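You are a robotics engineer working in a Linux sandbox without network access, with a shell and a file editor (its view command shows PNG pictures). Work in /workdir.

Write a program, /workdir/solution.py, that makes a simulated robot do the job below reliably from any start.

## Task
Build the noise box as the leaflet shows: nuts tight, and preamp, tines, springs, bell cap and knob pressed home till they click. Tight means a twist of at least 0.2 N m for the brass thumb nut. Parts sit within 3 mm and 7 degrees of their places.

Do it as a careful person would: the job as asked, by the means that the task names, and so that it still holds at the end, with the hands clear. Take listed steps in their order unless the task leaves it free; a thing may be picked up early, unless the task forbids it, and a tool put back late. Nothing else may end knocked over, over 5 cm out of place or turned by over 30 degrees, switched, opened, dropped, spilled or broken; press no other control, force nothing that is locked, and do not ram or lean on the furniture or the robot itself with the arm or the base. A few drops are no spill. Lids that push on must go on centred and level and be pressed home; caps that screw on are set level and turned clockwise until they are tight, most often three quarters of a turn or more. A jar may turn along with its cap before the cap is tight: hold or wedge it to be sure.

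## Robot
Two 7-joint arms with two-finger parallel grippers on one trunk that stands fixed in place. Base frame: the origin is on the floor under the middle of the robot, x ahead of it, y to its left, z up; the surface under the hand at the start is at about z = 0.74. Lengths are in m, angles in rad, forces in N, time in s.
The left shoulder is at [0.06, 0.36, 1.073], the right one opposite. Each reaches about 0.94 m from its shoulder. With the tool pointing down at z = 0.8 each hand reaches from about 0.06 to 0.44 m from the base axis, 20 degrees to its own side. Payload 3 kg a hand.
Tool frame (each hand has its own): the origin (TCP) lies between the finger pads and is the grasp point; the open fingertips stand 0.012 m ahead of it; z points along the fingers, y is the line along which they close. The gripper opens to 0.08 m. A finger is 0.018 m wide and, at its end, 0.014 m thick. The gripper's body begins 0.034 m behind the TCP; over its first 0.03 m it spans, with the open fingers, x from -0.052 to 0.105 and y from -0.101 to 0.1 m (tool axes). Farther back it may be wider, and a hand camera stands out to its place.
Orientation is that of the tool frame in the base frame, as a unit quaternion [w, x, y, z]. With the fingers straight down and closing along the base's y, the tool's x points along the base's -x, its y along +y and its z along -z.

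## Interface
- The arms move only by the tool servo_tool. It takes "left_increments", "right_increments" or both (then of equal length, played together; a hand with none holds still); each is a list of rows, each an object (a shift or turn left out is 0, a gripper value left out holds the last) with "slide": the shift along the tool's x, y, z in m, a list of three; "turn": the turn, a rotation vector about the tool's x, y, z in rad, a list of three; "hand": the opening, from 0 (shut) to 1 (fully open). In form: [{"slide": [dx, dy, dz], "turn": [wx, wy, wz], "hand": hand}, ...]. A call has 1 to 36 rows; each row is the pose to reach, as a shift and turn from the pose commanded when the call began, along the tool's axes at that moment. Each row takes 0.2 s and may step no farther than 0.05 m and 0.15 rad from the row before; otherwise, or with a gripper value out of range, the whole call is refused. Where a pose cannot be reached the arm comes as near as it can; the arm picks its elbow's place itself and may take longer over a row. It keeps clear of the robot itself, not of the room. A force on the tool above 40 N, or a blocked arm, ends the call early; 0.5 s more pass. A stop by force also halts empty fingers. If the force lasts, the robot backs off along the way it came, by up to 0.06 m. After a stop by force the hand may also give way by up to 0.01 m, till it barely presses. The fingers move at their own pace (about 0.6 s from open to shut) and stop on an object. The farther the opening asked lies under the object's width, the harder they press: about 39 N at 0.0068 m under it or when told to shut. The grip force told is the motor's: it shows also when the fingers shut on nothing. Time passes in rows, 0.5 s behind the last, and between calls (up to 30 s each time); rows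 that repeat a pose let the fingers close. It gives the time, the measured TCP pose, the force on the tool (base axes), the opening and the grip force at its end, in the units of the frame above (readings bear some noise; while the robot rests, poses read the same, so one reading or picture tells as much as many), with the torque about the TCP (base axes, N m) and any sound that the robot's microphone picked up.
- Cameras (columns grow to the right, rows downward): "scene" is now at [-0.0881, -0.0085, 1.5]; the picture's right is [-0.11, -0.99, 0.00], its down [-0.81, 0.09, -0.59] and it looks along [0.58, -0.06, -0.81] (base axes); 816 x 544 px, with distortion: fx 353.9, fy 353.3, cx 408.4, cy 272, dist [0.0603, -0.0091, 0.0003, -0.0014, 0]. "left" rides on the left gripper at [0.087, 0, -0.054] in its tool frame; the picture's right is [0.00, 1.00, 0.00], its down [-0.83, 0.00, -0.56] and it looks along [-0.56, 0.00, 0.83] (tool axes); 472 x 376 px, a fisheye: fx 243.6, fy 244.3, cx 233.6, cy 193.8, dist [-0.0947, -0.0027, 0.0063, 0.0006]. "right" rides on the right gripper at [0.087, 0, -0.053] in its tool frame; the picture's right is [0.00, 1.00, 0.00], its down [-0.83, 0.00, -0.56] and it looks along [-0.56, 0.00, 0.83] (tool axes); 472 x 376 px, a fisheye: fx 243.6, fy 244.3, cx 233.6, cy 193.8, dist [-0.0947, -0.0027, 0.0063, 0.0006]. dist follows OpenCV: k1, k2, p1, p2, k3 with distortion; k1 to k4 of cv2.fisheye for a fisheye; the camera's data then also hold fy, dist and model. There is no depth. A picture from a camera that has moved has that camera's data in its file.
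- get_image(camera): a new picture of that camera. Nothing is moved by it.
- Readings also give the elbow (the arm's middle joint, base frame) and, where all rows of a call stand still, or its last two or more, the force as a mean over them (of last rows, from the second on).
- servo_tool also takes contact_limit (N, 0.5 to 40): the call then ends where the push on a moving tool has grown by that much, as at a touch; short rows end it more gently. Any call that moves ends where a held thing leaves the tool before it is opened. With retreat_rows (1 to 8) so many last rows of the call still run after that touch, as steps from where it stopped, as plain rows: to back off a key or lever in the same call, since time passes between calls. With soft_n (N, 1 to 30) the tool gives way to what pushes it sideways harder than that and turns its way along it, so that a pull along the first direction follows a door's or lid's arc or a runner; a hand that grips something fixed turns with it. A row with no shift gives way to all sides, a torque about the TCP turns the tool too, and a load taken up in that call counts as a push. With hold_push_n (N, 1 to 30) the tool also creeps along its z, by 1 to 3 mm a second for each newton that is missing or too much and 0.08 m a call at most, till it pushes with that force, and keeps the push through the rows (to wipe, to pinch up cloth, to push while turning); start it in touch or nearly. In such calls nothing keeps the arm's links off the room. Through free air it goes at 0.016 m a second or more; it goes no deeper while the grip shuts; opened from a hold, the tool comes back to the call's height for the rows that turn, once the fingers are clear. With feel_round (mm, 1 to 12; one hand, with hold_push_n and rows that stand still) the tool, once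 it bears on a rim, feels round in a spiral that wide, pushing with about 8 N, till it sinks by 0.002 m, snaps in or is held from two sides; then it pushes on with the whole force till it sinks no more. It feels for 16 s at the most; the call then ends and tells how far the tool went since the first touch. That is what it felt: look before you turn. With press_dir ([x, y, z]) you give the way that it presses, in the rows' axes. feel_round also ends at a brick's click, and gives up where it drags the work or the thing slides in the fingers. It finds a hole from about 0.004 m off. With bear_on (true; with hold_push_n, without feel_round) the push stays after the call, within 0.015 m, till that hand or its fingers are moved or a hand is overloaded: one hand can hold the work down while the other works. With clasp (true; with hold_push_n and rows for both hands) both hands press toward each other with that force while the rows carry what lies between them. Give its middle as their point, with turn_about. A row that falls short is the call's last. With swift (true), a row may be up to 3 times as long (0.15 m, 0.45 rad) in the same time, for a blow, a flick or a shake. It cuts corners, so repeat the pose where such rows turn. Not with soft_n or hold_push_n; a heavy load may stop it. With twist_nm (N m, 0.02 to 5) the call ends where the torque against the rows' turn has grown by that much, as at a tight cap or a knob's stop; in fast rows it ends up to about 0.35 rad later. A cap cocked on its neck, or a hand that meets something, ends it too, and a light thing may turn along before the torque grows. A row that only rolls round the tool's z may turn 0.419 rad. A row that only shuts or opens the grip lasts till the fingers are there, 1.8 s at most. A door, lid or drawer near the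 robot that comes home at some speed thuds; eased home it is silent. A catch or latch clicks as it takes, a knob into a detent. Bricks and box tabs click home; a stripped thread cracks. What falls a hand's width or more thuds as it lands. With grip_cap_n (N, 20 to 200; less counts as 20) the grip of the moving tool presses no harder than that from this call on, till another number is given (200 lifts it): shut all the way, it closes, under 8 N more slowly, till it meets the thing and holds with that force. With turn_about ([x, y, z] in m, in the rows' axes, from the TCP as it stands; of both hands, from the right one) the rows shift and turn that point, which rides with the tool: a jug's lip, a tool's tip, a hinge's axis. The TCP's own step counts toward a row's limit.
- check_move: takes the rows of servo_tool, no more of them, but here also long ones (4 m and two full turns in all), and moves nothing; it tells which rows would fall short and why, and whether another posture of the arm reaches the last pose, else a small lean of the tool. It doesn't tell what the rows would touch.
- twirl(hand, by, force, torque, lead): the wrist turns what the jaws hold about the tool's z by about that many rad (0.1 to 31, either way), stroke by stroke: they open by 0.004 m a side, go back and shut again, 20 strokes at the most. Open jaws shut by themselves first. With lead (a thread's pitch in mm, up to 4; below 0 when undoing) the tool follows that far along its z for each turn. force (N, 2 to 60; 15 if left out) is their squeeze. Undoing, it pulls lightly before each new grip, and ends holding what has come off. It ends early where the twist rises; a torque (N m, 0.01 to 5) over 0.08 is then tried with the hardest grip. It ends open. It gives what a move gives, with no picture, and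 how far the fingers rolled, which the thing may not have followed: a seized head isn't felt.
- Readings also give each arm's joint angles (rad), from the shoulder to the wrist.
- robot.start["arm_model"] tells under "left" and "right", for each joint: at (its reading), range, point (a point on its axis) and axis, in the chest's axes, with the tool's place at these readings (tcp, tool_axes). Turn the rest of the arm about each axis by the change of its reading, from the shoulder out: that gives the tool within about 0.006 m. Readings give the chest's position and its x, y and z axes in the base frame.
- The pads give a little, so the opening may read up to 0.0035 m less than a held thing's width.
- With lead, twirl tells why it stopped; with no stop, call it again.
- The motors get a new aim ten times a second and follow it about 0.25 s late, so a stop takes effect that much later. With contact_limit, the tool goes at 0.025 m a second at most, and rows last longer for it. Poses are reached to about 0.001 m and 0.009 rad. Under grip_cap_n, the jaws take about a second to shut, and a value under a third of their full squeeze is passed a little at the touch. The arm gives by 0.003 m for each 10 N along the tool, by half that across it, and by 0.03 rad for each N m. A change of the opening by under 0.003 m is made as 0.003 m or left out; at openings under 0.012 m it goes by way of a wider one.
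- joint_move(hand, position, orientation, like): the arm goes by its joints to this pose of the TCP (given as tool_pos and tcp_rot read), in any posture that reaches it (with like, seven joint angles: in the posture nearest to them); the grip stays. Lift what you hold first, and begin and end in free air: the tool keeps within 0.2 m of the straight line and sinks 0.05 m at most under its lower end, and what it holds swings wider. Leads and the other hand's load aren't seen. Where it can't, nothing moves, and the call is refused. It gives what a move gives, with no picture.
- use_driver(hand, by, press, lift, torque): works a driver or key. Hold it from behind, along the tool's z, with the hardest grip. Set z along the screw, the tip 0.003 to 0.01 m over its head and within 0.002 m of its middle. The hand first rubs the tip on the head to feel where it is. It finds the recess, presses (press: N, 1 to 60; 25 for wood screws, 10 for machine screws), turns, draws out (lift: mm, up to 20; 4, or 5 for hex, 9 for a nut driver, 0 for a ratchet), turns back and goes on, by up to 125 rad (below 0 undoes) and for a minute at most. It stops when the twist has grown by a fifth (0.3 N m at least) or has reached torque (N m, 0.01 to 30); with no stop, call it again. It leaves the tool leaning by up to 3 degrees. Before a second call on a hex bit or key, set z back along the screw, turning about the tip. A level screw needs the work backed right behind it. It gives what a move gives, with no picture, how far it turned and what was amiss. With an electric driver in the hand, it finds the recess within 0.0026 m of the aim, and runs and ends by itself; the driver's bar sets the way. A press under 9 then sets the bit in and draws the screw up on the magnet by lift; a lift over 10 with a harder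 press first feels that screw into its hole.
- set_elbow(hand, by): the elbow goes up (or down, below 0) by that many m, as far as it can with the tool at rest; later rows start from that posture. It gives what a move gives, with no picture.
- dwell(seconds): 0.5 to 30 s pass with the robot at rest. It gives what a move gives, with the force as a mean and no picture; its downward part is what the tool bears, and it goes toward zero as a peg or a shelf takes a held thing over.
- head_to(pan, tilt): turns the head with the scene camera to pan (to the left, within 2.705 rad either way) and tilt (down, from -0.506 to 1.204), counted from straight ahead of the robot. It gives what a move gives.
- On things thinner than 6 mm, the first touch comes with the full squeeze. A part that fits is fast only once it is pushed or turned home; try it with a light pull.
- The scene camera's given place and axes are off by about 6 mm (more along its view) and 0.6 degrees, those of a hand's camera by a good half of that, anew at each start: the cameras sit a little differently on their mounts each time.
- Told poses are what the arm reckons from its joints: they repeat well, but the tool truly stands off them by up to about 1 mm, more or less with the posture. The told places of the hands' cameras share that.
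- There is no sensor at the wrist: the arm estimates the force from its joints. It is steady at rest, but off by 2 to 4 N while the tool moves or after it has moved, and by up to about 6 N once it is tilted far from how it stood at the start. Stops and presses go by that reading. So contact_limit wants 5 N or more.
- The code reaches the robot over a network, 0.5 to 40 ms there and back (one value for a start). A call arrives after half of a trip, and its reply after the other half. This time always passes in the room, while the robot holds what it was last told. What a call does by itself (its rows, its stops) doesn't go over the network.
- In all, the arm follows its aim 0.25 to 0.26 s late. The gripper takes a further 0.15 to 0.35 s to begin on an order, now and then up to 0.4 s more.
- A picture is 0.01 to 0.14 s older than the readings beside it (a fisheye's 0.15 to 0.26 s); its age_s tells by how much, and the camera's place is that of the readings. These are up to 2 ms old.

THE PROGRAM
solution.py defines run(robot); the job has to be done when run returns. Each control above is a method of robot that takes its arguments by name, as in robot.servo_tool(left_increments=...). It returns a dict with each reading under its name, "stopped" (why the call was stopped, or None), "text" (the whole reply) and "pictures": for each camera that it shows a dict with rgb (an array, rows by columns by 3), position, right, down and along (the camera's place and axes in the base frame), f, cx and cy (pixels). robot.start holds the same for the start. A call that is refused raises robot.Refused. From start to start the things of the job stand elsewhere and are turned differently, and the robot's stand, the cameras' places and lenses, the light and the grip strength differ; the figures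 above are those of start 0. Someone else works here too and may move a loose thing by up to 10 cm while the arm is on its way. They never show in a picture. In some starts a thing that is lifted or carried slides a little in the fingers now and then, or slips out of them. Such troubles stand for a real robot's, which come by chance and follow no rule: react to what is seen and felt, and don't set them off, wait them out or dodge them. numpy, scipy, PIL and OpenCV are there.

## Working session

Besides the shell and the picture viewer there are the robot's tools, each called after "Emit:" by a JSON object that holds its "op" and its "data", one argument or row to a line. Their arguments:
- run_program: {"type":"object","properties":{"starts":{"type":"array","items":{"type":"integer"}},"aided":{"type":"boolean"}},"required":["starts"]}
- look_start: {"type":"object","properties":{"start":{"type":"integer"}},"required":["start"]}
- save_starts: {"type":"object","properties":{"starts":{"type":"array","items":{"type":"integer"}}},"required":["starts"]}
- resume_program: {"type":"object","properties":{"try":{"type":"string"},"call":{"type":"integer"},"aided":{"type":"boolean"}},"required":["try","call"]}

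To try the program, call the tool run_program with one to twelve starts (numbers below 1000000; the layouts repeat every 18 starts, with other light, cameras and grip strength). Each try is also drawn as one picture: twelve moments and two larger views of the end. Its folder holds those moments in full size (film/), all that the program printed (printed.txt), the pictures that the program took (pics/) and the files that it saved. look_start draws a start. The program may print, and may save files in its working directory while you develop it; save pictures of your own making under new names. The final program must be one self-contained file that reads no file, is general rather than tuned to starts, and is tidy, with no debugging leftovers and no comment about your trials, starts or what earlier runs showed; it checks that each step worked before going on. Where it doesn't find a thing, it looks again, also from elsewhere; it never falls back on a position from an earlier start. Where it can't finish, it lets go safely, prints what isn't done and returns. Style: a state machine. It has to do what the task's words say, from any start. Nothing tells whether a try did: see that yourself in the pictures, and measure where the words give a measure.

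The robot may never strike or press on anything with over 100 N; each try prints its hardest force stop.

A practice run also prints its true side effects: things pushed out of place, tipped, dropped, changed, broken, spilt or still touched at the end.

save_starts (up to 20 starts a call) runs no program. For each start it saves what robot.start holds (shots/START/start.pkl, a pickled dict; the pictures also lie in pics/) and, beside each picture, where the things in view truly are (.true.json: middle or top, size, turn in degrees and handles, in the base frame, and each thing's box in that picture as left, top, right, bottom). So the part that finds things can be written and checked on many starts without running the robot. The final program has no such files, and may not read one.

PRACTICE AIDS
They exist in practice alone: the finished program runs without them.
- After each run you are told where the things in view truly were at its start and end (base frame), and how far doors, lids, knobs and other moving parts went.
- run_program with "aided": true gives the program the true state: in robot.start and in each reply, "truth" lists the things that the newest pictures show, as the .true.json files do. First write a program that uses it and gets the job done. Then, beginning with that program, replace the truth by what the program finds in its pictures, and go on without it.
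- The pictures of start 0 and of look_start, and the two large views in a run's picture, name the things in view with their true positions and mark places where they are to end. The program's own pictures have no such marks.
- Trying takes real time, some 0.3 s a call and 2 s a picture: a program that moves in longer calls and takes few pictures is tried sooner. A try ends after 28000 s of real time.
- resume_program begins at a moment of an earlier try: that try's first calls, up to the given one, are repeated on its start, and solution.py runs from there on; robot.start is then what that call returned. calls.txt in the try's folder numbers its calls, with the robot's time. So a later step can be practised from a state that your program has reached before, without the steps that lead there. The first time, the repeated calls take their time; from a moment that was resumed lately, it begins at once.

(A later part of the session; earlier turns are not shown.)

```bash
cd /workdir; cat dev/src/00_head.py dev/src/10_kin.py dev/src/20_shapes.py
```

```text
"""Builds the noise box of the leaflet with two arms and their hand cameras.

Parts are found by colour, measured by fitting their outlines to pictures, and fitted one after
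the other by a state machine (Builder). Lengths are in metres, except that shapes are given in
millimetres. Poses are 4 x 4 matrices; most functions take whole stacks of them.
"""
import copy
import functools
import itertools
import math
from dataclasses import dataclass
from enum import Enum, auto

import cv2
import numpy as np
from scipy.spatial.transform import Rotation

MM = 1e-3
DEG = math.pi / 180
X, Y, Z = np.eye(3)
DOWN = np.diag([-1.0, 1.0, -1.0, 1.0])
DICE = np.random.default_rng(0)


class Trouble(Exception):
    """A step did not go as planned."""


# ------------------------------------------------------------------------------------- geometry

def dot(a, b):
    return np.einsum("...k,...k->...", a, b)


def unit(v):
    return v / np.maximum(gap(v, 0), 1e-12)[..., None]


def rotation(v):
    v = np.asarray(v, float)
    return Rotation.from_rotvec(v.reshape(-1, 3)).as_matrix().reshape(v.shape + (3,))


def rotation_vector(R):
    return Rotation.from_matrix(R).as_rotvec()


def nearest_rotation(M):
    u, _, vt = np.linalg.svd(M)
    return u @ vt


def pose(R, p):
    R, p = np.asarray(R, float), np.asarray(p, float)
    T = np.zeros(np.broadcast_shapes(R.shape[:-2], p.shape[:-1]) + (4, 4))
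    T[..., :3, :3], T[..., :3, 3], T[..., 3, 3] = R, p, 1
    return T


def shift(p):
    return pose(np.eye(3), p)


def along(axis, distance):
    return shift(np.multiply.outer(distance, axis))


def turn(axis, angle):
    return pose(rotation(np.multiply.outer(angle, axis)), np.zeros(3))


def displacement(x):
    return pose(rotation(x[..., 3:]), x[..., :3])


def inverse(T):
    return np.linalg.inv(T)


def apply(T, points):
    return points @ T[..., :3, :3].swapaxes(-1, -2) + T[..., None, :3, 3]


def place(T):
    return T[..., :3, 3]


def tilt(T):
    """The angle between a pose's z axis and the vertical."""
    return np.arccos(np.clip(T[..., 2, 2], -1, 1))


def heading(T):
    return np.arctan2(T[..., 1, 0], T[..., 0, 0])


def gap(a, b):
    apart = np.asarray(a) - b
    return np.sqrt(dot(apart, apart))


def grid(*values):
    """Every combination of the values, as one flat array for each."""
    return [g.ravel() for g in np.meshgrid(*values, indexing="ij")]


def span(low, high, step):
    return np.linspace(low, high, max(2, math.ceil(abs(high - low) / step) + 1))


def tool_down(yaw, pitch=0.0):
    """Fingers down, turned by yaw, and leaning by pitch so that the camera rises."""
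    return turn(Z, yaw) @ turn(Y, pitch) @ DOWN


# ----------------------------------------------------------------------------------- kinematics

class Kinematics:
    """Forward and inverse kinematics of one arm, and balls that cover its links."""

    RADII = MM * np.array([95, 80, 75, 110, 80, 72, 72, 72, 75, 80, 85, 65, 60, 45, 45, 35, 35])
    HAND_BALLS = MM * np.array([[0, 0, -205], [0, 0, -120], [0, 70, -65], [0, -70, -65], [88, 0, -62], [0, 0, -10]])

    def __init__(self, start, side):
        model = start["arm_model"][side]
        chest, axes = np.array(start["chest position"]), np.array(start["chest axes"]).T
        self.at = np.array(model["at"])
        self.low, self.high = np.array(model["range"]).T
        self.points = np.array(model["point"]) @ axes.T + chest
        self.axes = unit(np.array(model["axis"]) @ axes.T)
        self.tool = pose(nearest_rotation(axes @ np.array(model["tool_axes"]).T),
                         axes @ model["tcp"] + chest)
        self.shoulder, self.roll_sense = self.points[1], round(self.axes[6] @ self.tool[:3, 2])
        self.rest = np.array([0.0, 0.2, 0.0, 2.0, 0.0, 0.9, (self.low[6] + self.high[6]) / 2])
        self.skew = np.array([np.cross(np.eye(3), axis) for axis in self.axes])

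    def forward(self, q):
        """The tool's pose, with every joint's point and axis."""
        R, t = np.tile(np.eye(3), (len(q), 1, 1)), np.zeros((len(q), 3))
        points, axes = [], []
        for point, axis, K, angle in zip(self.points, self.axes, self.skew, (q - self.at).T):
            points.append(R @ point + t)
            axes.append(R @ axis)
            angle = angle[:, None, None]
            R = R @ (np.eye(3) + np.sin(angle) * K + (1 - np.cos(angle)) * (K @ K))
            t = points[-1] - R @ point
        return pose(R, t) @ self.tool, np.stack(points, 1), np.stack(axes, 1)

    def balls(self, q):
        """Four for the base, two for each of upper arm, elbow and forearm, then wrist and hand."""
        tool, points, axes = self.forward(q)
        shoulder, upper, elbow, wrist = (points[:, k] for k in (1, 2, 3, 5))
        links = [shoulder - drop * Z for drop in (0.3, 0.2, 0.1, 0.0)]
        links += [(shoulder + upper) / 2, upper, elbow - 0.055 * axes[:, 3], elbow + 0.055 * axes[:, 3],
                  (2 * elbow + wrist) / 3, (elbow + 2 * wrist) / 3, wrist]
        return np.concatenate([np.stack(links, 1), apply(tool, self.HAND_BALLS)], 1)

    def room(self, balls, others):
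        """The least gap that the arm leaves to itself and to the other arm's balls."""
        def between(mine, theirs, centres):
            apart = gap(balls[:, mine, None], centres[:, None, theirs])
            return (apart - self.RADII[mine, None] - self.RADII[theirs]).min((1, 2))

        return np.minimum.reduce([between(np.s_[10:], np.s_[:5], balls),
                                  between(np.s_[13:], np.s_[5:10], balls),
                                  between(np.s_[4:], np.s_[:], others)])

    def strain(self, q):
        """How awkward postures are, and the gradient of that."""
        weight = np.array([0.0, 0.0, 0.25, 0.0, 0.1, 0.0, 0.03])
        low = self.low + [0.4, 0.3, 0.4, 1.0, 0.4, 0.4, 0.7]
        high = self.high - [0.4, 0.3, 0.4, 0.35, 0.4, 0.3, 0.7]
        over = np.maximum(q - high, 0) - np.maximum(low - q, 0)
        steep = np.array([6.0, 8.0, 6.0, 14.0, 6.0, 8.0, 4.0])
        off = q - self.rest
        return (weight * off ** 2 + steep * over ** 2).sum(1), 2 * (weight * off + steep * over)

    def solve(self, goals, q, relax=True, steps=26):
        """Postures near the seeds q for the goals, and whether each reaches its goal."""
        low, high = self.low + [0.1, 0.1, 0.1, 0.55, 0.1, 0.15, 0.2], self.high - [0.1, 0.1, 0.1, 0.2, 0.1, 0.1, 0.2]
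        for step in range(steps + 1):
            tool, points, axes = self.forward(q)
            twist = rotation_vector(goals[..., :3, :3] @ tool[:, :3, :3].swapaxes(1, 2))
            error = np.hstack([place(goals) - place(tool), 0.3 * twist])
            if step == steps:
                break
            J = np.concatenate([np.cross(axes, place(tool)[:, None] - points), 0.3 * axes], 2)
            pull = np.zeros_like(q)
            if relax and step < steps - 5:
                pull = np.clip(-0.12 * self.strain(q)[1], -0.2, 0.2)
            error -= np.einsum("njk,nj->nk", J, pull)
            damped = J.swapaxes(1, 2) @ J + 2e-4 * np.eye(6)
            move = pull + (J @ np.linalg.solve(damped, error[..., None]))[..., 0]
            move /= np.maximum(1, np.abs(move).max(1) / 0.5)[:, None]
            q = np.clip(q + move, low, high)
        return q, np.linalg.norm(error, axis=1) < MM

    def seeds(self, goals, swivel):
        """Rough postures for the goals, with the elbow swung aside by swivel."""
        q = np.tile(self.rest, (len(goals), 1))
        reach = place(goals @ along(Z, -0.2)) - self.shoulder
        q[:, 0] = np.arctan2(reach[:, 1], reach[:, 0]) * np.sign(self.axes[0, 2]) - swivel
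        q[:, 1] += 0.5 * abs(swivel)
        q[:, 2] = swivel
        tool, _, axes = self.forward(q)
        have, want = tool[:, :3, 1], goals[:, :3, 1]
        roll = np.arctan2((want * np.cross(axes[:, 6], have)).sum(1), (want * have).sum(1))
        q[:, 6] = np.clip(q[:, 6] + roll, self.low[6], self.high[6])
        return q


# --------------------------------------------------------------------------------------- shapes

COMPASS = np.array([[math.cos(angle), math.sin(angle), rise]
                    for angle in np.arange(0.1, math.tau, math.tau / 16) for rise in (-3, -0.2, 0.2, 3)])


@dataclass
class Solid:
    """An upright box or cylinder in a shape's frame. Its sizes are given in millimetres."""

    half: tuple
    low: float
    high: float
    at: tuple = (0, 0)
    round: bool = False

    def __post_init__(self):
        self.centre = MM * np.array([*self.at, (self.low + self.high) / 2])
        self.size = MM * np.array([*self.half, (self.high - self.low) / 2])

    def depth(self, points):
        """How deep the points lie inside; negative outside."""
        off = np.abs(points - self.centre)
        if self.round:
            return np.minimum(self.size[0] - np.hypot(off[..., 0], off[..., 1]),
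                              self.size[2] - off[..., 2])
        return (self.size - off).min(-1)

    def rim(self, step):
        """Points round the upright faces, and the outward direction at each."""
        if self.round:
            angle = np.linspace(0, math.tau, max(10, round(math.tau * self.size[0] / step)), False)
            out = np.stack([np.cos(angle), np.sin(angle), 0 * angle], 1)
            return self.centre * [1, 1, 0] + self.size[0] * out, out
        points, normals = [], []
        for out in (X, Y, -X, -Y):
            side = np.cross(Z, out)
            length = abs(side @ self.size)
            count = max(3, round(2 * length / step))
            run = np.linspace(-length, length, 2 * count + 1)[1::2]
            points.append(self.centre * [1, 1, 0] + out * self.size + np.outer(run, side))
            normals.append(np.tile(out, (count, 1)))
        return np.vstack(points), np.vstack(normals)

    def skin(self, step):
        x, y, z = grid(span(-self.size[0], self.size[0], step),
                       span(-self.size[1], self.size[1], step), [-self.size[2], self.size[2]])
        ends = np.stack([x, y, z], 1) + self.centre
        rim = self.rim(step)[0]
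        walls = [rim + z * Z for z in span(self.low * MM, self.high * MM, step)]
        return np.vstack([ends[self.depth(ends) > -1e-6]] + walls)


def cylinder(radius, low, high, at=(0, 0)):
    return Solid((radius, radius), low, high, at, True)


class Shape:
    """Solids for clearance and sight, and sample points on the edges that show in pictures."""

    def __init__(self, solids, step, colours=(), coarse=False):
        self.solids, self.step, self.colours = solids, step * MM, colours
        self.hull = np.vstack([solid.skin(4 * MM) for solid in solids])
        self.cloud = self.hull if coarse else np.vstack([solid.skin(1.4 * MM) for solid in solids])
        self.centre = (self.cloud.min(0) + self.cloud.max(0)) / 2
        self.radius = gap(self.cloud, self.centre).max()
        self.tips = self.hull[np.unique((self.hull @ COMPASS.T).argmax(0))]
        self.sharp, self.limbs = np.zeros((0, 17)), np.zeros((0, 6))

    def add(self, *columns):
        """Edge samples: point, tangent, way out, the two faces that meet, colour and shade."""
        count = len(columns[0])
        block = np.hstack([np.broadcast_to(np.atleast_1d(c), (count, np.atleast_1d(c).shape[-1]))
                           for c in columns])
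        self.sharp = np.vstack([self.sharp, block])

    def outline(self, solid, colour=-1, top=True, bottom=True, step=None, chamfer=0.0):
        """Adds the edges and limbs of a solid, which may have a chamfer round its foot."""
        step = step * MM if step else self.step
        rim, out = solid.rim(step)
        for shown, height, face in ((top, solid.high, Z), (bottom, solid.low + chamfer, -Z)):
            if shown:
                self.add(rim + height * MM * Z, np.cross(Z, out), out + face, out, face, colour, 0)
        heights = span(solid.low * MM, solid.high * MM, step / 2)[1:-1:2]
        for height in heights:
            if solid.round:
                limbs = [[*solid.centre[:2], height, solid.size[0], side, colour] for side in (-1, 1)]
                self.limbs = np.vstack([self.limbs, limbs])
            else:
                out = np.array([X + Y, X - Y, Y - X, -X - Y])
                corners = solid.centre * [1, 1, 0] + out * solid.size + height * Z
                self.add(corners, Z, out, out * X, out * Y, colour, 0)
        return self

    def mark(self, solid, shade=0, face=Z, colour=-1, step=None):
        """Adds the rim of a hole or patch; shade is 1 if it is lighter inside and -1 if darker."""
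        rim, out = solid.rim(step * MM if step else self.step)
        self.add(rim + solid.high * MM * Z, np.cross(Z, out), out, face, face, colour, shade)
        return self

    def sketch(self):
        """A copy with only some of the painted edge samples, for quick comparisons."""
        sketch = copy.copy(self)
        sharp, limbs = self.sharp[self.sharp[:, 15] >= 0], self.limbs[self.limbs[:, 5] >= 0]
        stride = 1 + 2 * ((len(sharp) + len(limbs)) // 150)
        sketch.sharp, sketch.limbs = sharp[::stride], limbs[::stride]
        return sketch

    def edges(self, eye):
        """For each eye: points, ways across the edges, which show, and which are outline."""
        point, tangent, out, first, second = (self.sharp[:, k:k + 3] for k in range(0, 15, 3))
        sight = unit(eye[:, None] - point)
        facing = [dot(sight, face) > 0.03 for face in (first, second)]
        across = unit(np.cross(tangent, sight))
        across *= np.sign(dot(across, out))[..., None]
        centre, radius, side = self.limbs[:, :3], self.limbs[:, 3:4], self.limbs[:, 4:5]
        toward = (eye[:, None] - centre) * [1, 1, 0]
        cosine = np.minimum(radius / (gap(toward, 0)[..., None] + 1e-9), 1)
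        toward = unit(toward)
        aside = cosine * toward + side * np.sqrt(1 - cosine ** 2) * np.cross(Z, toward)
        seen = cosine[..., 0] < 0.5
        return (np.concatenate([point + 0 * sight, centre + radius * aside], 1),
                np.concatenate([across, aside], 1),
                np.concatenate([facing[0] | facing[1], seen], 1),
                np.concatenate([(facing[0] ^ facing[1]) | (self.sharp[:, 16] != 0), seen], 1))

    @property
    def paints(self):
        return np.concatenate([self.sharp[:, 15], self.limbs[:, 5]]).astype(int)

    @property
    def shades(self):
        return np.concatenate([self.sharp[:, 16], 0 * self.limbs[:, 5]])

    def depth(self, points):
        return np.max([solid.depth(points) for solid in self.solids], 0)


@dataclass(eq=False)
class Body:
    shape: Shape
    pose: np.ndarray
    kind: object = None

    @property
    def centre(self):
        return apply(self.pose, self.shape.centre[None])[0]

    @property
    def frame(self):
        return self.pose @ shift(self.shape.centre)


STUDS = [(-103, -53), (-103, 53), (103, -53), (103, 53)]
PEGS = [(-48, 48), (0, 48), (48, 48)]
HOLES = [(-65 + 26 * k, 10) for k in range(6)]
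POST, SHAFT = (-42, -38), (48, -40)
PREAMP_FRAME, PUCK_FRAME, BATTERY_FRAME = (-58, 0), (0, 8), (58, 14)
FLOOR, RIM, DECK = 10.0, 40.0, 45.0
TINES = {"red": 115, "orange": 105, "yellow": 95, "green": 85, "blue": 75, "purple": 65}


def case_shape():
    """The case: x to the right, y away from the robot, z up from its underside."""
    outside = Solid((118, 68), 0, RIM)
    frames = [(Solid((18.4, 25.3), FLOOR, 15, PREAMP_FRAME), Solid((15.6, 22.7), FLOOR, 15, PREAMP_FRAME)),
              (cylinder(22.4, FLOOR, 15, PUCK_FRAME), cylinder(18.6, FLOOR, 15, PUCK_FRAME)),
              (Solid((29.1, 16.4), FLOOR, 15, BATTERY_FRAME), Solid((26.1, 13.7), FLOOR, 15, BATTERY_FRAME))]
    pins = [cylinder(2.8, RIM, 62, at) for at in STUDS] + [cylinder(2.9, 46, 56, SHAFT)]
    walls = [Solid((118, 4), 0, RIM, (0, y)) for y in (-64, 64)]
    walls += [Solid((4, 68), 0, RIM, (x, 0)) for x in (-114, 114)]
    walls += [Solid((7.5, 7.5), 0, RIM, at) for at in STUDS]
    shape = Shape([Solid((118, 68), 0, FLOOR), cylinder(11, FLOOR, 38, SHAFT), cylinder(4.7, 38, 46, SHAFT)]
                  + walls + pins + [outer for outer, _ in frames], 12, ("walnut",))
    shape.outline(outside, 0)
    for outer, inner in frames:
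        shape.mark(outer, 1, step=7).mark(inner, -1, step=7)
    for pin in pins:
        shape.outline(pin, bottom=False, step=3)
    return shape


def board_shape():
    """The soundboard in the axes of the case, z up from its top face."""
    plate, bridge = Solid((118, 68), -5, 0), Solid((80, 9), 0, 18, (0, 10))
    post = [cylinder(6, 0, 24, POST), cylinder(2.8, 24, 37, POST)]
    pegs = [cylinder(3, 1.5, 11.5, at) for at in PEGS]
    washers = [cylinder(9.5, 0, 1.5, at) for at in PEGS]
    shape = Shape([plate, bridge] + post + pegs + washers, 12, ("wood", "walnut"))
    shape.outline(plate, 0, bottom=False).outline(bridge, 1, step=9)
    shape.outline(post[0], step=5).outline(post[1], bottom=False, step=4)
    for washer in washers:
        shape.mark(washer, step=5)
    for x, y in HOLES:
        shape.mark(cylinder(2.9, 0, 18, (x, y)), -1).mark(cylinder(4.8, -1, 0, (x, -5.5)))
    return shape


def nut_shape():
    disc, boss = cylinder(12.3, 4, 14), cylinder(8, 0, 4)
    shape = Shape([disc, boss], 2.5, ("brass",)).outline(disc, 0, chamfer=0.6).outline(boss, top=False, step=3)
    return shape.mark(cylinder(3.1, 0, 14), -1).mark(cylinder(3.1, -1, 0), -1, -Z)


def knob_shape():
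    body = cylinder(12, 0, 17)
    return Shape([body], 2.4, ("black",)).outline(body, 0).mark(cylinder(3, -1, 0), -1, -Z)


def cap_shape():
    body, top = cylinder(7.95, 0, 16), cylinder(6.9, 17.3, 17.5)
    shape = Shape([body, top], 1.6, ("white",)).outline(body, 0, top=False).outline(top, 0, bottom=False)
    return shape.mark(cylinder(3.2, -1, 0), -1, -Z)


def bell_shape():
    body = cylinder(23.9, 0, 18)
    return Shape([body], 4, ("copper",)).outline(body, 0).mark(cylinder(3.4, 0, 18), -1, step=1.5)


def puck_shape():
    body = cylinder(17.7, 0, 24)
    shape = Shape([body], 3.5, ("teal",)).outline(body, 0, chamfer=1.0)
    return shape.mark(cylinder(14.8, 0, 24), step=5).mark(cylinder(9.3, 0, 24), 1)


def battery_shape():
    body = Solid((23.8, 13), 0, 17)
    shape = Shape([body], 4, ("black", "yellow")).outline(body, 0, chamfer=0.9)
    return shape.mark(Solid((21.3, 7.3), 0, 17, (-0.7, 0)), 1, colour=1)


def preamp_shape():
    body = Solid((15, 22), 0, 19)
    return Shape([body], 4, ("green",)).outline(body, 0, chamfer=1.1)


def spring_shape():
    base, coil = cylinder(9.85, 0, 13.5), cylinder(8.4, 13.5, 58.7)
    shape = Shape([base, coil], 2.5, ("black", "steel"))
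    return shape.outline(base, 0).outline(coil, 1, bottom=False, step=4)


def tine_shape(colour):
    foot, collar, rod = cylinder(2.3, 0, 15), cylinder(7.3, 15, 40), cylinder(2.3, 40, TINES[colour])
    shape = Shape([foot, collar, rod], 2.5, (colour, "brass")).outline(collar, 0)
    return shape.outline(rod, 1, bottom=False, step=5).outline(foot, top=False, bottom=False, step=4)


def mat_shape():
    body = Solid((400, 160), -9, 0)
    return Shape([body], 25, ("mat",), coarse=True).outline(body, 0, bottom=False)


def leaflet_shape():
    """The sheet, y up along it from its foot and z out of its face, with its darkest drawing."""
    sheet = Solid((212, 152), -3, 0, (0, 152))
    shape = Shape([sheet, Solid((212, 4), 0, 12, (0, 0))], 16, ("paper", "wood"), coarse=True)
    return shape.outline(sheet, 0, bottom=False).mark(Solid((60, 34), -1, 0, (100, 47)), -1, colour=1, step=9)
```

```bash
cd /workdir; cat dev/src/30_view.py dev/src/40_fit.py dev/src/42_search.py dev/src/50_terrain.py
```

```text
# ------------------------------------------------------------------------------------- pictures

EYE = MM * np.array([87.0, 0.0, -54.0])
MAT_BLUE = np.array([80, 110, 143], np.float32)
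ANY_HUE = (-90, 400)
PAINTS = {  # ranges of hue, saturation and value in a balanced picture
    "mat": ((203, 218), (0.3, 0.62), (50, 400)),
    "wood": ((25, 40), (0.16, 0.54), (105, 400)),
    "walnut": ((-15, 27), (0.13, 0.6), (25, 175)),
    "brass": ((34, 62), (0.38, 1.1), (35, 400)),
    "copper": ((8, 28), (0.45, 1.1), (35, 400)),
    "teal": ((171, 199), (0.27, 1.1), (35, 400)),
    "red": ((-14, 13), (0.48, 1.1), (45, 400)),
    "orange": ((15, 29), (0.53, 1.1), (60, 400)),
    "yellow": ((38, 62), (0.5, 1.1), (100, 400)),
    "green": ((85, 169), (0.3, 1.1), (35, 400)),
    "blue": ((219, 246), (0.3, 1.1), (50, 400)),
    "purple": ((252, 312), (0.24, 1.1), (45, 400)),
    "black": (ANY_HUE, (-0.1, 1.1), (-20, 72)),
    "steel": (ANY_HUE, (-0.1, 0.27), (55, 400)),
    "white": (ANY_HUE, (-0.1, 0.24), (165, 900)),
    "paper": (ANY_HUE, (-0.1, 0.2), (110, 900)),
}


def finger_corners(opening):
    """Boxes round the parts of the two fingers, as corners in the tool frame."""
    inner = opening / 2 / MM
    sections = [(12, 9, inner, inner + 14), (-7, 9, inner, inner + 14),
                (-22, 10.5, inner + 3, inner + 27), (-34, 10.5, inner + 3, inner + 27)]
    rings = [MM * np.array([[x, y, z] for x in (-half, half) for y in (near, far)])
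             for z, half, near, far in sections]
    return [np.vstack(pair) * [1, side, 1] for pair in zip(rings, rings[1:]) for side in (-1, 1)]


class Mount:
    """How a camera truly sits, as seen from where it is said to sit, and its colour gains."""

    def __init__(self):
        self.offset, self.gain = np.zeros(6), np.ones(3, np.float32)


class View:
    """One picture with its camera model and the mask of the pixels that show the room."""

    def __init__(self, picture, mount, tool=None, opening=0.0):
        axes = np.array([picture["right"], picture["down"], picture["along"]]).T
        self.told, self.mount, self.tool = pose(nearest_rotation(axes), picture["position"]), mount, tool
        self.focal = np.array([picture["f"], picture.get("fy", picture["f"])])
        self.middle = np.array([picture["cx"], picture["cy"]])
        self.dist, self.fisheye = picture["dist"], picture["model"] == "fisheye"
        self.image = cv2.GaussianBlur(np.asarray(picture["rgb"], np.float32), (0, 0), 0.6)
        self.mask = np.ones(self.image.shape[:2], np.float32)
        if tool is not None:
            self.mask_gripper(opening)
        self.balance()

    @property
    def pose(self):
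        return self.told @ displacement(self.mount.offset)

    def mask_gripper(self, opening):
        v, u = np.indices(self.mask.shape)
        off = np.stack([u, v], -1) - self.middle
        self.mask[np.linalg.norm(off / self.focal, axis=-1) > 0.92] = 0
        edge = self.project(apply(self.tool, MM * np.array([[22, y, -33] for y in span(-105, 105, 10)])))
        self.mask[v > np.interp(u, *edge[np.argsort(edge[:, 0])].T) - 6] = 0
        for corners in finger_corners(opening):
            outline = cv2.convexHull(self.project(apply(self.tool, corners)).round().astype(np.int32))
            cv2.fillConvexPoly(self.mask, outline, 0)
        self.mask = cv2.erode(self.mask, np.ones((5, 5)), borderValue=0)

    def balance(self):
        """Evens out light and colour cast by the blue of the mat."""
        red, green, blue = np.moveaxis(self.image, -1, 0)
        on_mat = (self.mask > 0) & (blue > 1.35 * red) & (blue > 1.12 * green) & (blue > 45)
        if on_mat.mean() > 0.02:
            self.mount.gain = MAT_BLUE / np.median(self.image[on_mat], 0)
        self.image *= self.mount.gain

    def image_for(self, paint):
        return self.unshaded if paint in ("white", "steel", "black") else self.image

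    def unshaded(self):
        """The picture with wide shadows lightened."""
        light = cv2.medianBlur(self.image[::4, ::4].max(2).clip(1, 255).astype(np.uint8), 25)
        gain = cv2.GaussianBlur((150 / light).clip(1, 2).astype(np.float32), (0, 0), 3)
        return self.image * cv2.resize(gain, self.mask.shape[::-1])[..., None]

    def layers(self, pixels, paints, blur):
        """At the pixels: the blurred picture, and likewise the mask and two paints' likeness."""
        size = np.array(self.mask.shape[::-1])
        flat = pixels.reshape(-1, 2)[::7]
        low = np.clip(flat.min(0) - 3 * blur - 4, 0, size - 8).astype(int)
        high = np.clip(flat.max(0) + 3 * blur + 5, low + 8, size).astype(int)
        window = np.s_[low[1]:high[1], low[0]:high[0]]
        image = self.image_for(paints[0])[window]
        planes = cv2.merge([self.mask[window], likeness(image, paints[0]), likeness(image, paints[-1])])
        return [sample(cv2.GaussianBlur(layer, (0, 0), blur), pixels - low) for layer in (image, planes)]

    def pixels(self, points):
        """Pixels of points that are given in the camera's frame."""
        x, y, z = np.moveaxis(points, -1, 0)
        k = self.dist
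        if self.fisheye:
            r = np.hypot(x, y) + 1e-9
            angle = np.arctan2(r, z)
            s = angle * angle
            scale = angle * (1 + s * (k[0] + s * (k[1] + s * (k[2] + s * k[3])))) / r
            u, v = x * scale, y * scale
        else:
            x, y = (np.clip(c / np.maximum(z, MM), -1.6, 1.6) for c in (x, y))
            s = x * x + y * y
            scale = 1 + s * (k[0] + s * (k[1] + s * k[4]))
            u = x * scale + 2 * k[2] * x * y + k[3] * (s + 2 * x * x)
            v = y * scale + 2 * k[3] * x * y + k[2] * (s + 2 * y * y)
        return np.stack([u, v], -1) * self.focal + self.middle

    def project(self, points):
        return self.pixels(apply(inverse(self.pose), points))

    def shows(self, points):
        return sample(self.mask, self.project(points)[None])[0] > 0.99


def likeness(image, paint):
    """For each pixel, how well it matches a paint, from 0 to 1."""
    if paint == "odd":  # anything that stands out from its background
        return np.minimum(gap(image, cv2.medianBlur(image.clip(0, 255).astype(np.uint8), 81)) / 70, 1)
    hue, saturation, value = cv2.split(cv2.cvtColor(image, cv2.COLOR_RGB2HSV))
    hue[hue > 320] -= 360
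    match = 0.5
    for plane, (low, high), softness in zip((hue, saturation, value), PAINTS[paint], (6, 0.12, 30)):
        match = np.minimum(match, np.minimum(plane - low, high - plane) / softness)
    return np.maximum(match + 0.5, 0)


def sample(image, pixels, method=cv2.INTER_LINEAR):
    return cv2.remap(image, pixels.astype(np.float32), None, method)


# -------------------------------------------------------------------------------------- fitting

def leeway(shifts, turns):
    """Standard deviations of a pose, from millimetres and degrees."""
    return np.concatenate([MM * np.ones(3) * shifts, DEG * np.ones(3) * turns])


def hidden(points, eye, body, depth):
    """Which points lie behind the body, as seen from the eye."""
    sight = unit(eye - points)
    nearest = ((body.centre - points) * sight).sum(1)
    near = gap(points + np.maximum(nearest, 0)[:, None] * sight, body.centre) < body.shape.radius + 2 * MM
    steps = np.arange(-1, 1, 1.5 * MM / body.shape.radius) * body.shape.radius
    steps = np.maximum(nearest[near, None] + steps, 1.5 * MM)
    rays = points[near, None] + sight[near, None] * steps[..., None]
    near[near] = body.shape.depth(apply(inverse(body.pose), rays)).max(1) > depth
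    return near


def edge_samples(body, view, others):
    """The edge samples that a view shows: points, ways across and shades in the body's frame."""
    eye = place(view.pose)
    points, across, shown, _ = (a[0] for a in body.shape.edges(apply(inverse(body.pose), eye[None])))
    seen = apply(body.pose, points)
    shown &= view.shows(seen)
    for blocker in [body] + [other for other in others if other is not body]:
        shown[shown] = ~hidden(seen[shown], eye, blocker, 0.3 * MM if blocker is body else -1.2 * MM)
    return points[shown], across[shown], body.shape.shades[shown]


def find_edges(view, pixels, normals, shades, reach):
    """How far along each normal the picture has an edge, and how clear it is from 0 to 1."""
    offsets = np.arange(-reach - 1.25, reach + 1.3, 0.5)
    line = pixels[:, None] + normals[:, None] * offsets[:, None]
    beside = normals[:, None, ::-1] * [1, -1]
    profile = sum(sample(view.image, line + side * beside, cv2.INTER_CUBIC) for side in (-0.9, 0, 0.9)) / 3
    change = profile[:, :-3] - profile[:, 3:]
    strength = np.where(shades[:, None] == 0, gap(change, 0), shades[:, None] * change.sum(-1) / 1.7)
    before, here, after = strength[:, :-2], strength[:, 1:-1], strength[:, 2:]
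    offsets = offsets[1:-4] + 0.75
    merit = np.where((here >= before) & (here >= after), np.sqrt(np.maximum(here, 0)), 0)
    best = np.arange(len(pixels)), (merit * np.exp(-0.6 * (offsets / reach) ** 2)).argmax(1)
    fine = 0.25 * (before - after)[best] / np.minimum((before - 2 * here + after)[best], -1e-3)
    return offsets[best[1]] + np.clip(fine, -0.5, 0.5), merit[best] ** 4 / (merit[best] ** 4 + 150)


def refine(body, views, spread, frame=None, others=(), reaches=(3, 2, 1.5, 1.5), calibrate=False):
    """Moves a body till its edges lie on those in the views; returns the share that was found.

    The body may stray from its pose by about spread, along and about the axes of frame. Each of
    several views has a little play; with calibrate their common mount is fitted as well.
    """
    frame = body.frame if frame is None else frame
    rest, mount = inverse(frame) @ body.pose, views[0].mount
    cameras = [view.told if calibrate else view.pose for view in views]
    play = leeway(0.3, 0.1) if len(views) > 1 else leeway(0.001, 0.001)
    spread = np.array([spread, leeway(4, 0.25) if calibrate else leeway(0.001, 0.001)] + [play] * len(views))
    x, share = np.zeros_like(spread), 0.0
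    x[1] = calibrate * mount.offset
    nudges = 1e-5 * np.vstack([np.zeros(12), np.eye(12)])
    for number, reach in enumerate(reaches):
        if number % 3 == 0:
            samples = [edge_samples(body, view, others) for view in views]
        rows = []
        for k, (view, camera, (points, across, shades)) in enumerate(zip(views, cameras, samples), 2):
            if len(points):
                eyes = camera @ displacement(x[1] + x[k] + nudges[:, 6:])
                relative = inverse(eyes) @ frame @ displacement(x[0] + nudges[:, :6]) @ rest
                pixels = view.pixels(apply(relative, points))
                normals = unit(view.pixels(apply(relative[0], points + 0.1 * MM * across)) - pixels[0])
                slopes = ((pixels[1:] - pixels[0]) * normals).sum(-1).T / 1e-5
                J = np.zeros((len(points), *x.shape))
                J[:, 0], J[:, 1], J[:, k] = slopes[:, :6], slopes[:, 6:], slopes[:, 6:]
                rows.append((J.reshape(len(J), -1), *find_edges(view, pixels[0], normals, shades, reach)))
        if not rows:
            return 0.0
        J, miss, weight = (np.concatenate(column) for column in zip(*rows))
        stiffness, step = spread.ravel() ** -2.0, np.zeros(x.size)
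        for _ in range(5):
            trust = 2 * weight / (1 + ((miss - J @ step) / (0.3 * reach)) ** 2) / max(1.0, reach / 2) ** 2
            step = np.linalg.solve(J.T * trust @ J + np.diag(stiffness), J.T * trust @ miss - stiffness * x.ravel())
        x += step.reshape(x.shape)
        share = np.sum(weight * (np.abs(miss - J @ step) < 0.8)) / max(len(miss), 25)
        body.pose = frame @ displacement(x[0]) @ rest
        if calibrate:
            mount.offset = x[1].copy()
    return share

def resemblance(shape, poses, views, width):
    """How well each pose explains the views, from contrast and colour on both sides of its edges."""
    total, count, paints = 0.0, 1e-6, shape.paints + 1
    for view in views:
        relative = (inverse(view.pose) @ poses).astype(np.float32)
        points, across, shown, outline = shape.edges(place(inverse(relative)).astype(np.float32))
        blur = 0.4 * width * view.focal[0] / np.median(gap(apply(relative, shape.centre[None]), 0))
        sides = np.concatenate([points - width * across, points + width * across], 1)
        image, planes = view.layers(view.pixels(apply(relative, sides)), shape.colours, blur)
        (inner, outer), (inside, outside) = np.split(image, 2, 1), np.split(planes, 2, 1)
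        contrast = gap(inner, outer)
        paint = (inside - 0.7 * outside)[:, np.arange(len(paints)), paints]
        weight = shown * np.where(outline, 1.0, 0.4)
        seen = weight * inside[..., 0] * outside[..., 0]
        total += (seen * (contrast / (contrast + 35) + outline * paint)).sum(1)
        count += np.maximum(seen.sum(1), 0.6 * weight.sum(1))
    return total / count


def climb(shape, poses, views, width, freedom, middle, oddness=lambda poses: 0.0):
    """Improves the likeliest of many poses by ever smaller random steps about middle; best first."""
    sketch = shape.sketch()
    merit = resemblance(sketch, poses, views, width) - oddness(poses)
    for keep, scale in ((24, 1.0), (16, 0.75), (10, 0.55), (6, 0.4), (4, 0.25)):
        poses = poses[np.argsort(-merit)[:keep]]
        steps = DICE.normal(size=(len(poses), 240 // keep, 6)) * freedom * scale
        steps *= DICE.random(steps.shape) < 0.6
        steps[:, 0] = 0
        trials = (poses[:, None] @ middle @ displacement(steps) @ inverse(middle)).reshape(-1, 4, 4)
        merit = resemblance(sketch, trials, views, max(width * scale, 1.3 * MM)) - oddness(trials)
        best = merit.reshape(len(poses), -1).argmax(1) + np.arange(len(poses)) * steps.shape[1]
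        poses, merit = trials[best], merit[best]
    return poses[np.argsort(-merit)]


def upright_print(lines, shade, body, views):
    """How much better the lettering on a body's top reads as it is than turned half round."""
    sheet, top = np.zeros((96, 176), np.float32), body.shape.cloud[:, 2].max()
    for text, left, right, low, high in lines:
        ink = cv2.putText(np.zeros((90, 600), np.uint8), text, (10, 60), cv2.FONT_HERSHEY_SIMPLEX, 1.5, 255, 7)
        x, y, w, h = cv2.boundingRect(ink)
        box = sheet[round(48 - 4 * high):round(48 - 4 * low), round(88 + 4 * left):round(88 + 4 * right)]
        box[:] = cv2.resize(ink[y:y + h, x:x + w], box.shape[::-1], interpolation=cv2.INTER_AREA)
    sheet = cv2.GaussianBlur(sheet, (0, 0), 2.5)
    pattern = shade * (sheet - sheet[::-1, ::-1]).ravel()
    y, x = grid(47.5 - np.arange(96), np.arange(176) - 87.5)
    points = apply(body.pose, np.stack([x * MM / 4, y * MM / 4, top + 0 * x], 1))
    return sum(sample(view.image, view.project(points)[None])[0, :, 0] @ pattern / np.abs(pattern).sum()
               for view in views if view.shows(points[pattern != 0]).all())


def faces(body, views, points):
    """The colours at points on a body's underside (-1) or top (1), in each view that faces them."""
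    top = 2 * body.shape.centre[2] * Z
    for view, side in itertools.product(views, (-1, 1)):
        seen = apply(body.pose, points if side < 0 else points * [1, 1, 0] + top)
        if side * body.pose[:3, 2] @ unit(place(view.pose) - seen[0]) > 0.35 and view.shows(seen).all():
            yield side, sample(view.image, view.project(seen)[None])[0]


def roughness(colours, points):
    """How much the colours at some points vary, apart from an even slope of light."""
    slopes = np.linalg.qr(points * [1, 1, 0] + Z)[0]
    return gap((colours - slopes @ slopes.T @ colours).std(0), 0)


def pattern_on_top(contrast, body, views):
    """Positive if the top shows a pattern of colours, or the underside only the body's paint."""
    hull, total = body.shape.hull, 0.0
    points = 0.8 * hull[hull[:, 2] < hull[:, 2].min() + 0.1 * MM]
    for side, colours in faces(body, views, points):
        pattern = roughness(colours, points) / contrast - 1
        painted = likeness(colours[None], body.shape.colours[0]).mean()
        total += side * (min(pattern, 1) if pattern > 0 else pattern * painted)
    return total


def boss_below(body, views):
    """Positive if a nut's top is plain, or its underside shows the shading of the boss."""
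    points = np.vstack([cylinder(radius, 0, 0).rim(2 * MM)[0] for radius in (6, 7.3, 8.6, 10)]) + 4 * MM * Z
    return 0.3 + sum(side * np.clip(2.5 - 25 * roughness(colours, points) / gap(colours.mean(0), 0), -1, 1)
                     for side, colours in faces(body, views, points))


def dark_bore(end, darkness, body, views):
    """Positive if a dark bore shows on the given end, -1 or 1, or is missing from the other."""
    rim, total = cylinder(5.5, 0, 0).rim(3 * MM)[0], 0.0
    for side, colours in faces(body, views, np.vstack([rim, rim / 5])):
        ring, middle = np.median(colours.sum(1).reshape(2, -1), 1) + 1
        total += side * end * (darkness - middle / ring)
    return total

# -------------------------------------------------------------------------------------- terrain

TABLE, MAT_THICKNESS = 0.74, 9 * MM


class Terrain:
    """A height map of the bench and of the bodies on it, widened by margins on demand."""

    CELL, COARSE, CORNER, SIZE = 2 * MM, 4, (-0.1, -1.0), (640, 920)

    def __init__(self, height, mat):
        self.height, self.mat, self.widened = height, mat, {0: height}

    @classmethod
    def bench(cls, mat, explored):
        """The table round the mat, with room for all that is not yet explored, and walls."""
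        ahead, left = (cls.CORNER[k] + (np.arange(cls.SIZE[k]) + 0.5) * cls.CELL - mat[k, 3] for k in (0, 1))
        x, y = (ahead[:, None] * mat[0, k] + left * mat[1, k] for k in (0, 1))
        height = mat[2, 3] - MAT_THICKNESS * ((np.abs(x) > 0.4) | (np.abs(y) > 0.16))
        if not explored:
            height += (np.abs(x) < 0.6) * np.maximum(0.13 * (y > -0.2), np.minimum(2.2 * (y - 0.2), 0.28))
        return cls((height + 2.0 * ((x > 0.62) | (y > 0.5))).astype(np.float32), mat)

    def plus(self, clouds):
        height = self.height.copy()
        for cloud in clouds:
            cloud = cloud[np.argsort(cloud[:, 2])]
            cell = self.cells(cloud)
            height[cell] = np.maximum(height[cell], cloud[:, 2])
        return Terrain(height, self.mat)

    def cells(self, points, step=1):
        return tuple(np.clip(((points[..., k] - self.CORNER[k]) / self.CELL).astype(int), 0, self.SIZE[k] - 1) // step
                     for k in (0, 1))

    def above(self, points, margin):
        """Heights of the points over the highest thing within margin millimetres of each."""
        step = self.COARSE if margin > 12 else 1
        if margin not in self.widened:
            height = self.height.reshape(self.SIZE[0] // step, step, -1, step).max((1, 3))
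            reach = round(margin * MM / self.CELL / step)
            disc = np.hypot(*(np.indices((2 * reach + 1,) * 2) - reach)) < reach + 0.45
            self.widened[margin] = cv2.dilate(height, disc.astype(np.uint8))
        return points[..., 2] - self.widened[margin][self.cells(points, step)]

    def in_sight(self, eyes, target, start):
        """Whether nothing stands between each eye and the target, from start away from it."""
        steps = np.arange(start, start + 0.14, 3 * MM)
        rays = target + unit(eyes - target)[:, None] * steps[:, None]
        return self.above(rays, 4).min(1) > 0

    def room(self, balls):
        """The least gap that an arm's balls leave to the terrain and to the ledge on the right wall."""
        short = (np.array([0.425, -0.35, 0.655]) - apply(inverse(self.mat), balls)) * [1, -1, 1]
        gaps = [gap(short.clip(0), 0) - Kinematics.RADII - 0.016]
        gaps += [self.above(balls[:, 6:12], margin) - height * MM for margin, height in ((40, 75), (64, 63), (72, 39))]
        return np.hstack(gaps).min(1)

    def crowding(self, tools, closed, opened):
        """How hemmed in the hand is at each pose as its fingers move; infinite where it collides."""
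        cost = np.where(tools[:, 2, 2] < -0.5, 0.0, np.inf)
        fingers = np.vstack([solid.skin(7 * MM) for solid in finger_solids(closed, opened)])
        tests = ((fingers[fingers[:, 2] > 0.011], [(2, 2, np.inf)]), (PALM_POINTS[::11], [(4, 4, np.inf)]),
                 (fingers, [(2, 2, np.inf), (4, 3, 0.4), (6, 3.5, 0.25), (10, 3.5, 0.1)]),
                 (PALM_POINTS, [(4, 4, np.inf), (8, 7, 0.5), (12, 12, 0.25), (24, 12, 0.1)]))
        for points, limits in tests:
            free = np.flatnonzero(cost < np.inf)
            for batch in np.array_split(free, 1 + len(free) * len(points) // 50000):
                placed = apply(tools[batch].astype(np.float32), points.astype(np.float32))
                for margin, height, penalty in reversed(limits):
                    near = self.above(placed, margin).min(1, initial=1) < height * MM
                    batch, placed = batch[near], placed[near]
                    cost[batch] += penalty
        return cost


def finger_solids(closed, opened):
    """The room that the fingers take as they move between two openings, in the tool frame."""
    solids = []
    for half, inset, thickness, low, high in ((9, 0, 14, -8, 12), (10, 3, 21, -20, -13), (10, 3, 27, -32, -21)):
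        near, far = closed / 2 / MM + inset, opened / 2 / MM + thickness
        solids += [Solid((half, (far - near) / 2), low, high, (0, side * (far + near) / 2)) for side in (-1, 1)]
    return solids


PALM = [Solid((22, 101), -44, -34), Solid((32, 101), -100, -46), Solid((14, 21), -80, -47, (-38, 0)),
        Solid((19, 14), -80, -56, (49, 0)), Solid((21, 24), -90, -45, (89, 0)), cylinder(52, -150, -100)]
PALM_POINTS = np.vstack([solid.skin(step * MM) for solid, step in zip(PALM, (10, 14, 10, 10, 10, 22))])
HAND_HULL = np.vstack([solid.skin(24 * MM) for solid in (
    Solid((32, 101), -100, -34), Solid((81, 24), -90, -45, (29, 0)), Solid((9, 48), -20, 12))])
```

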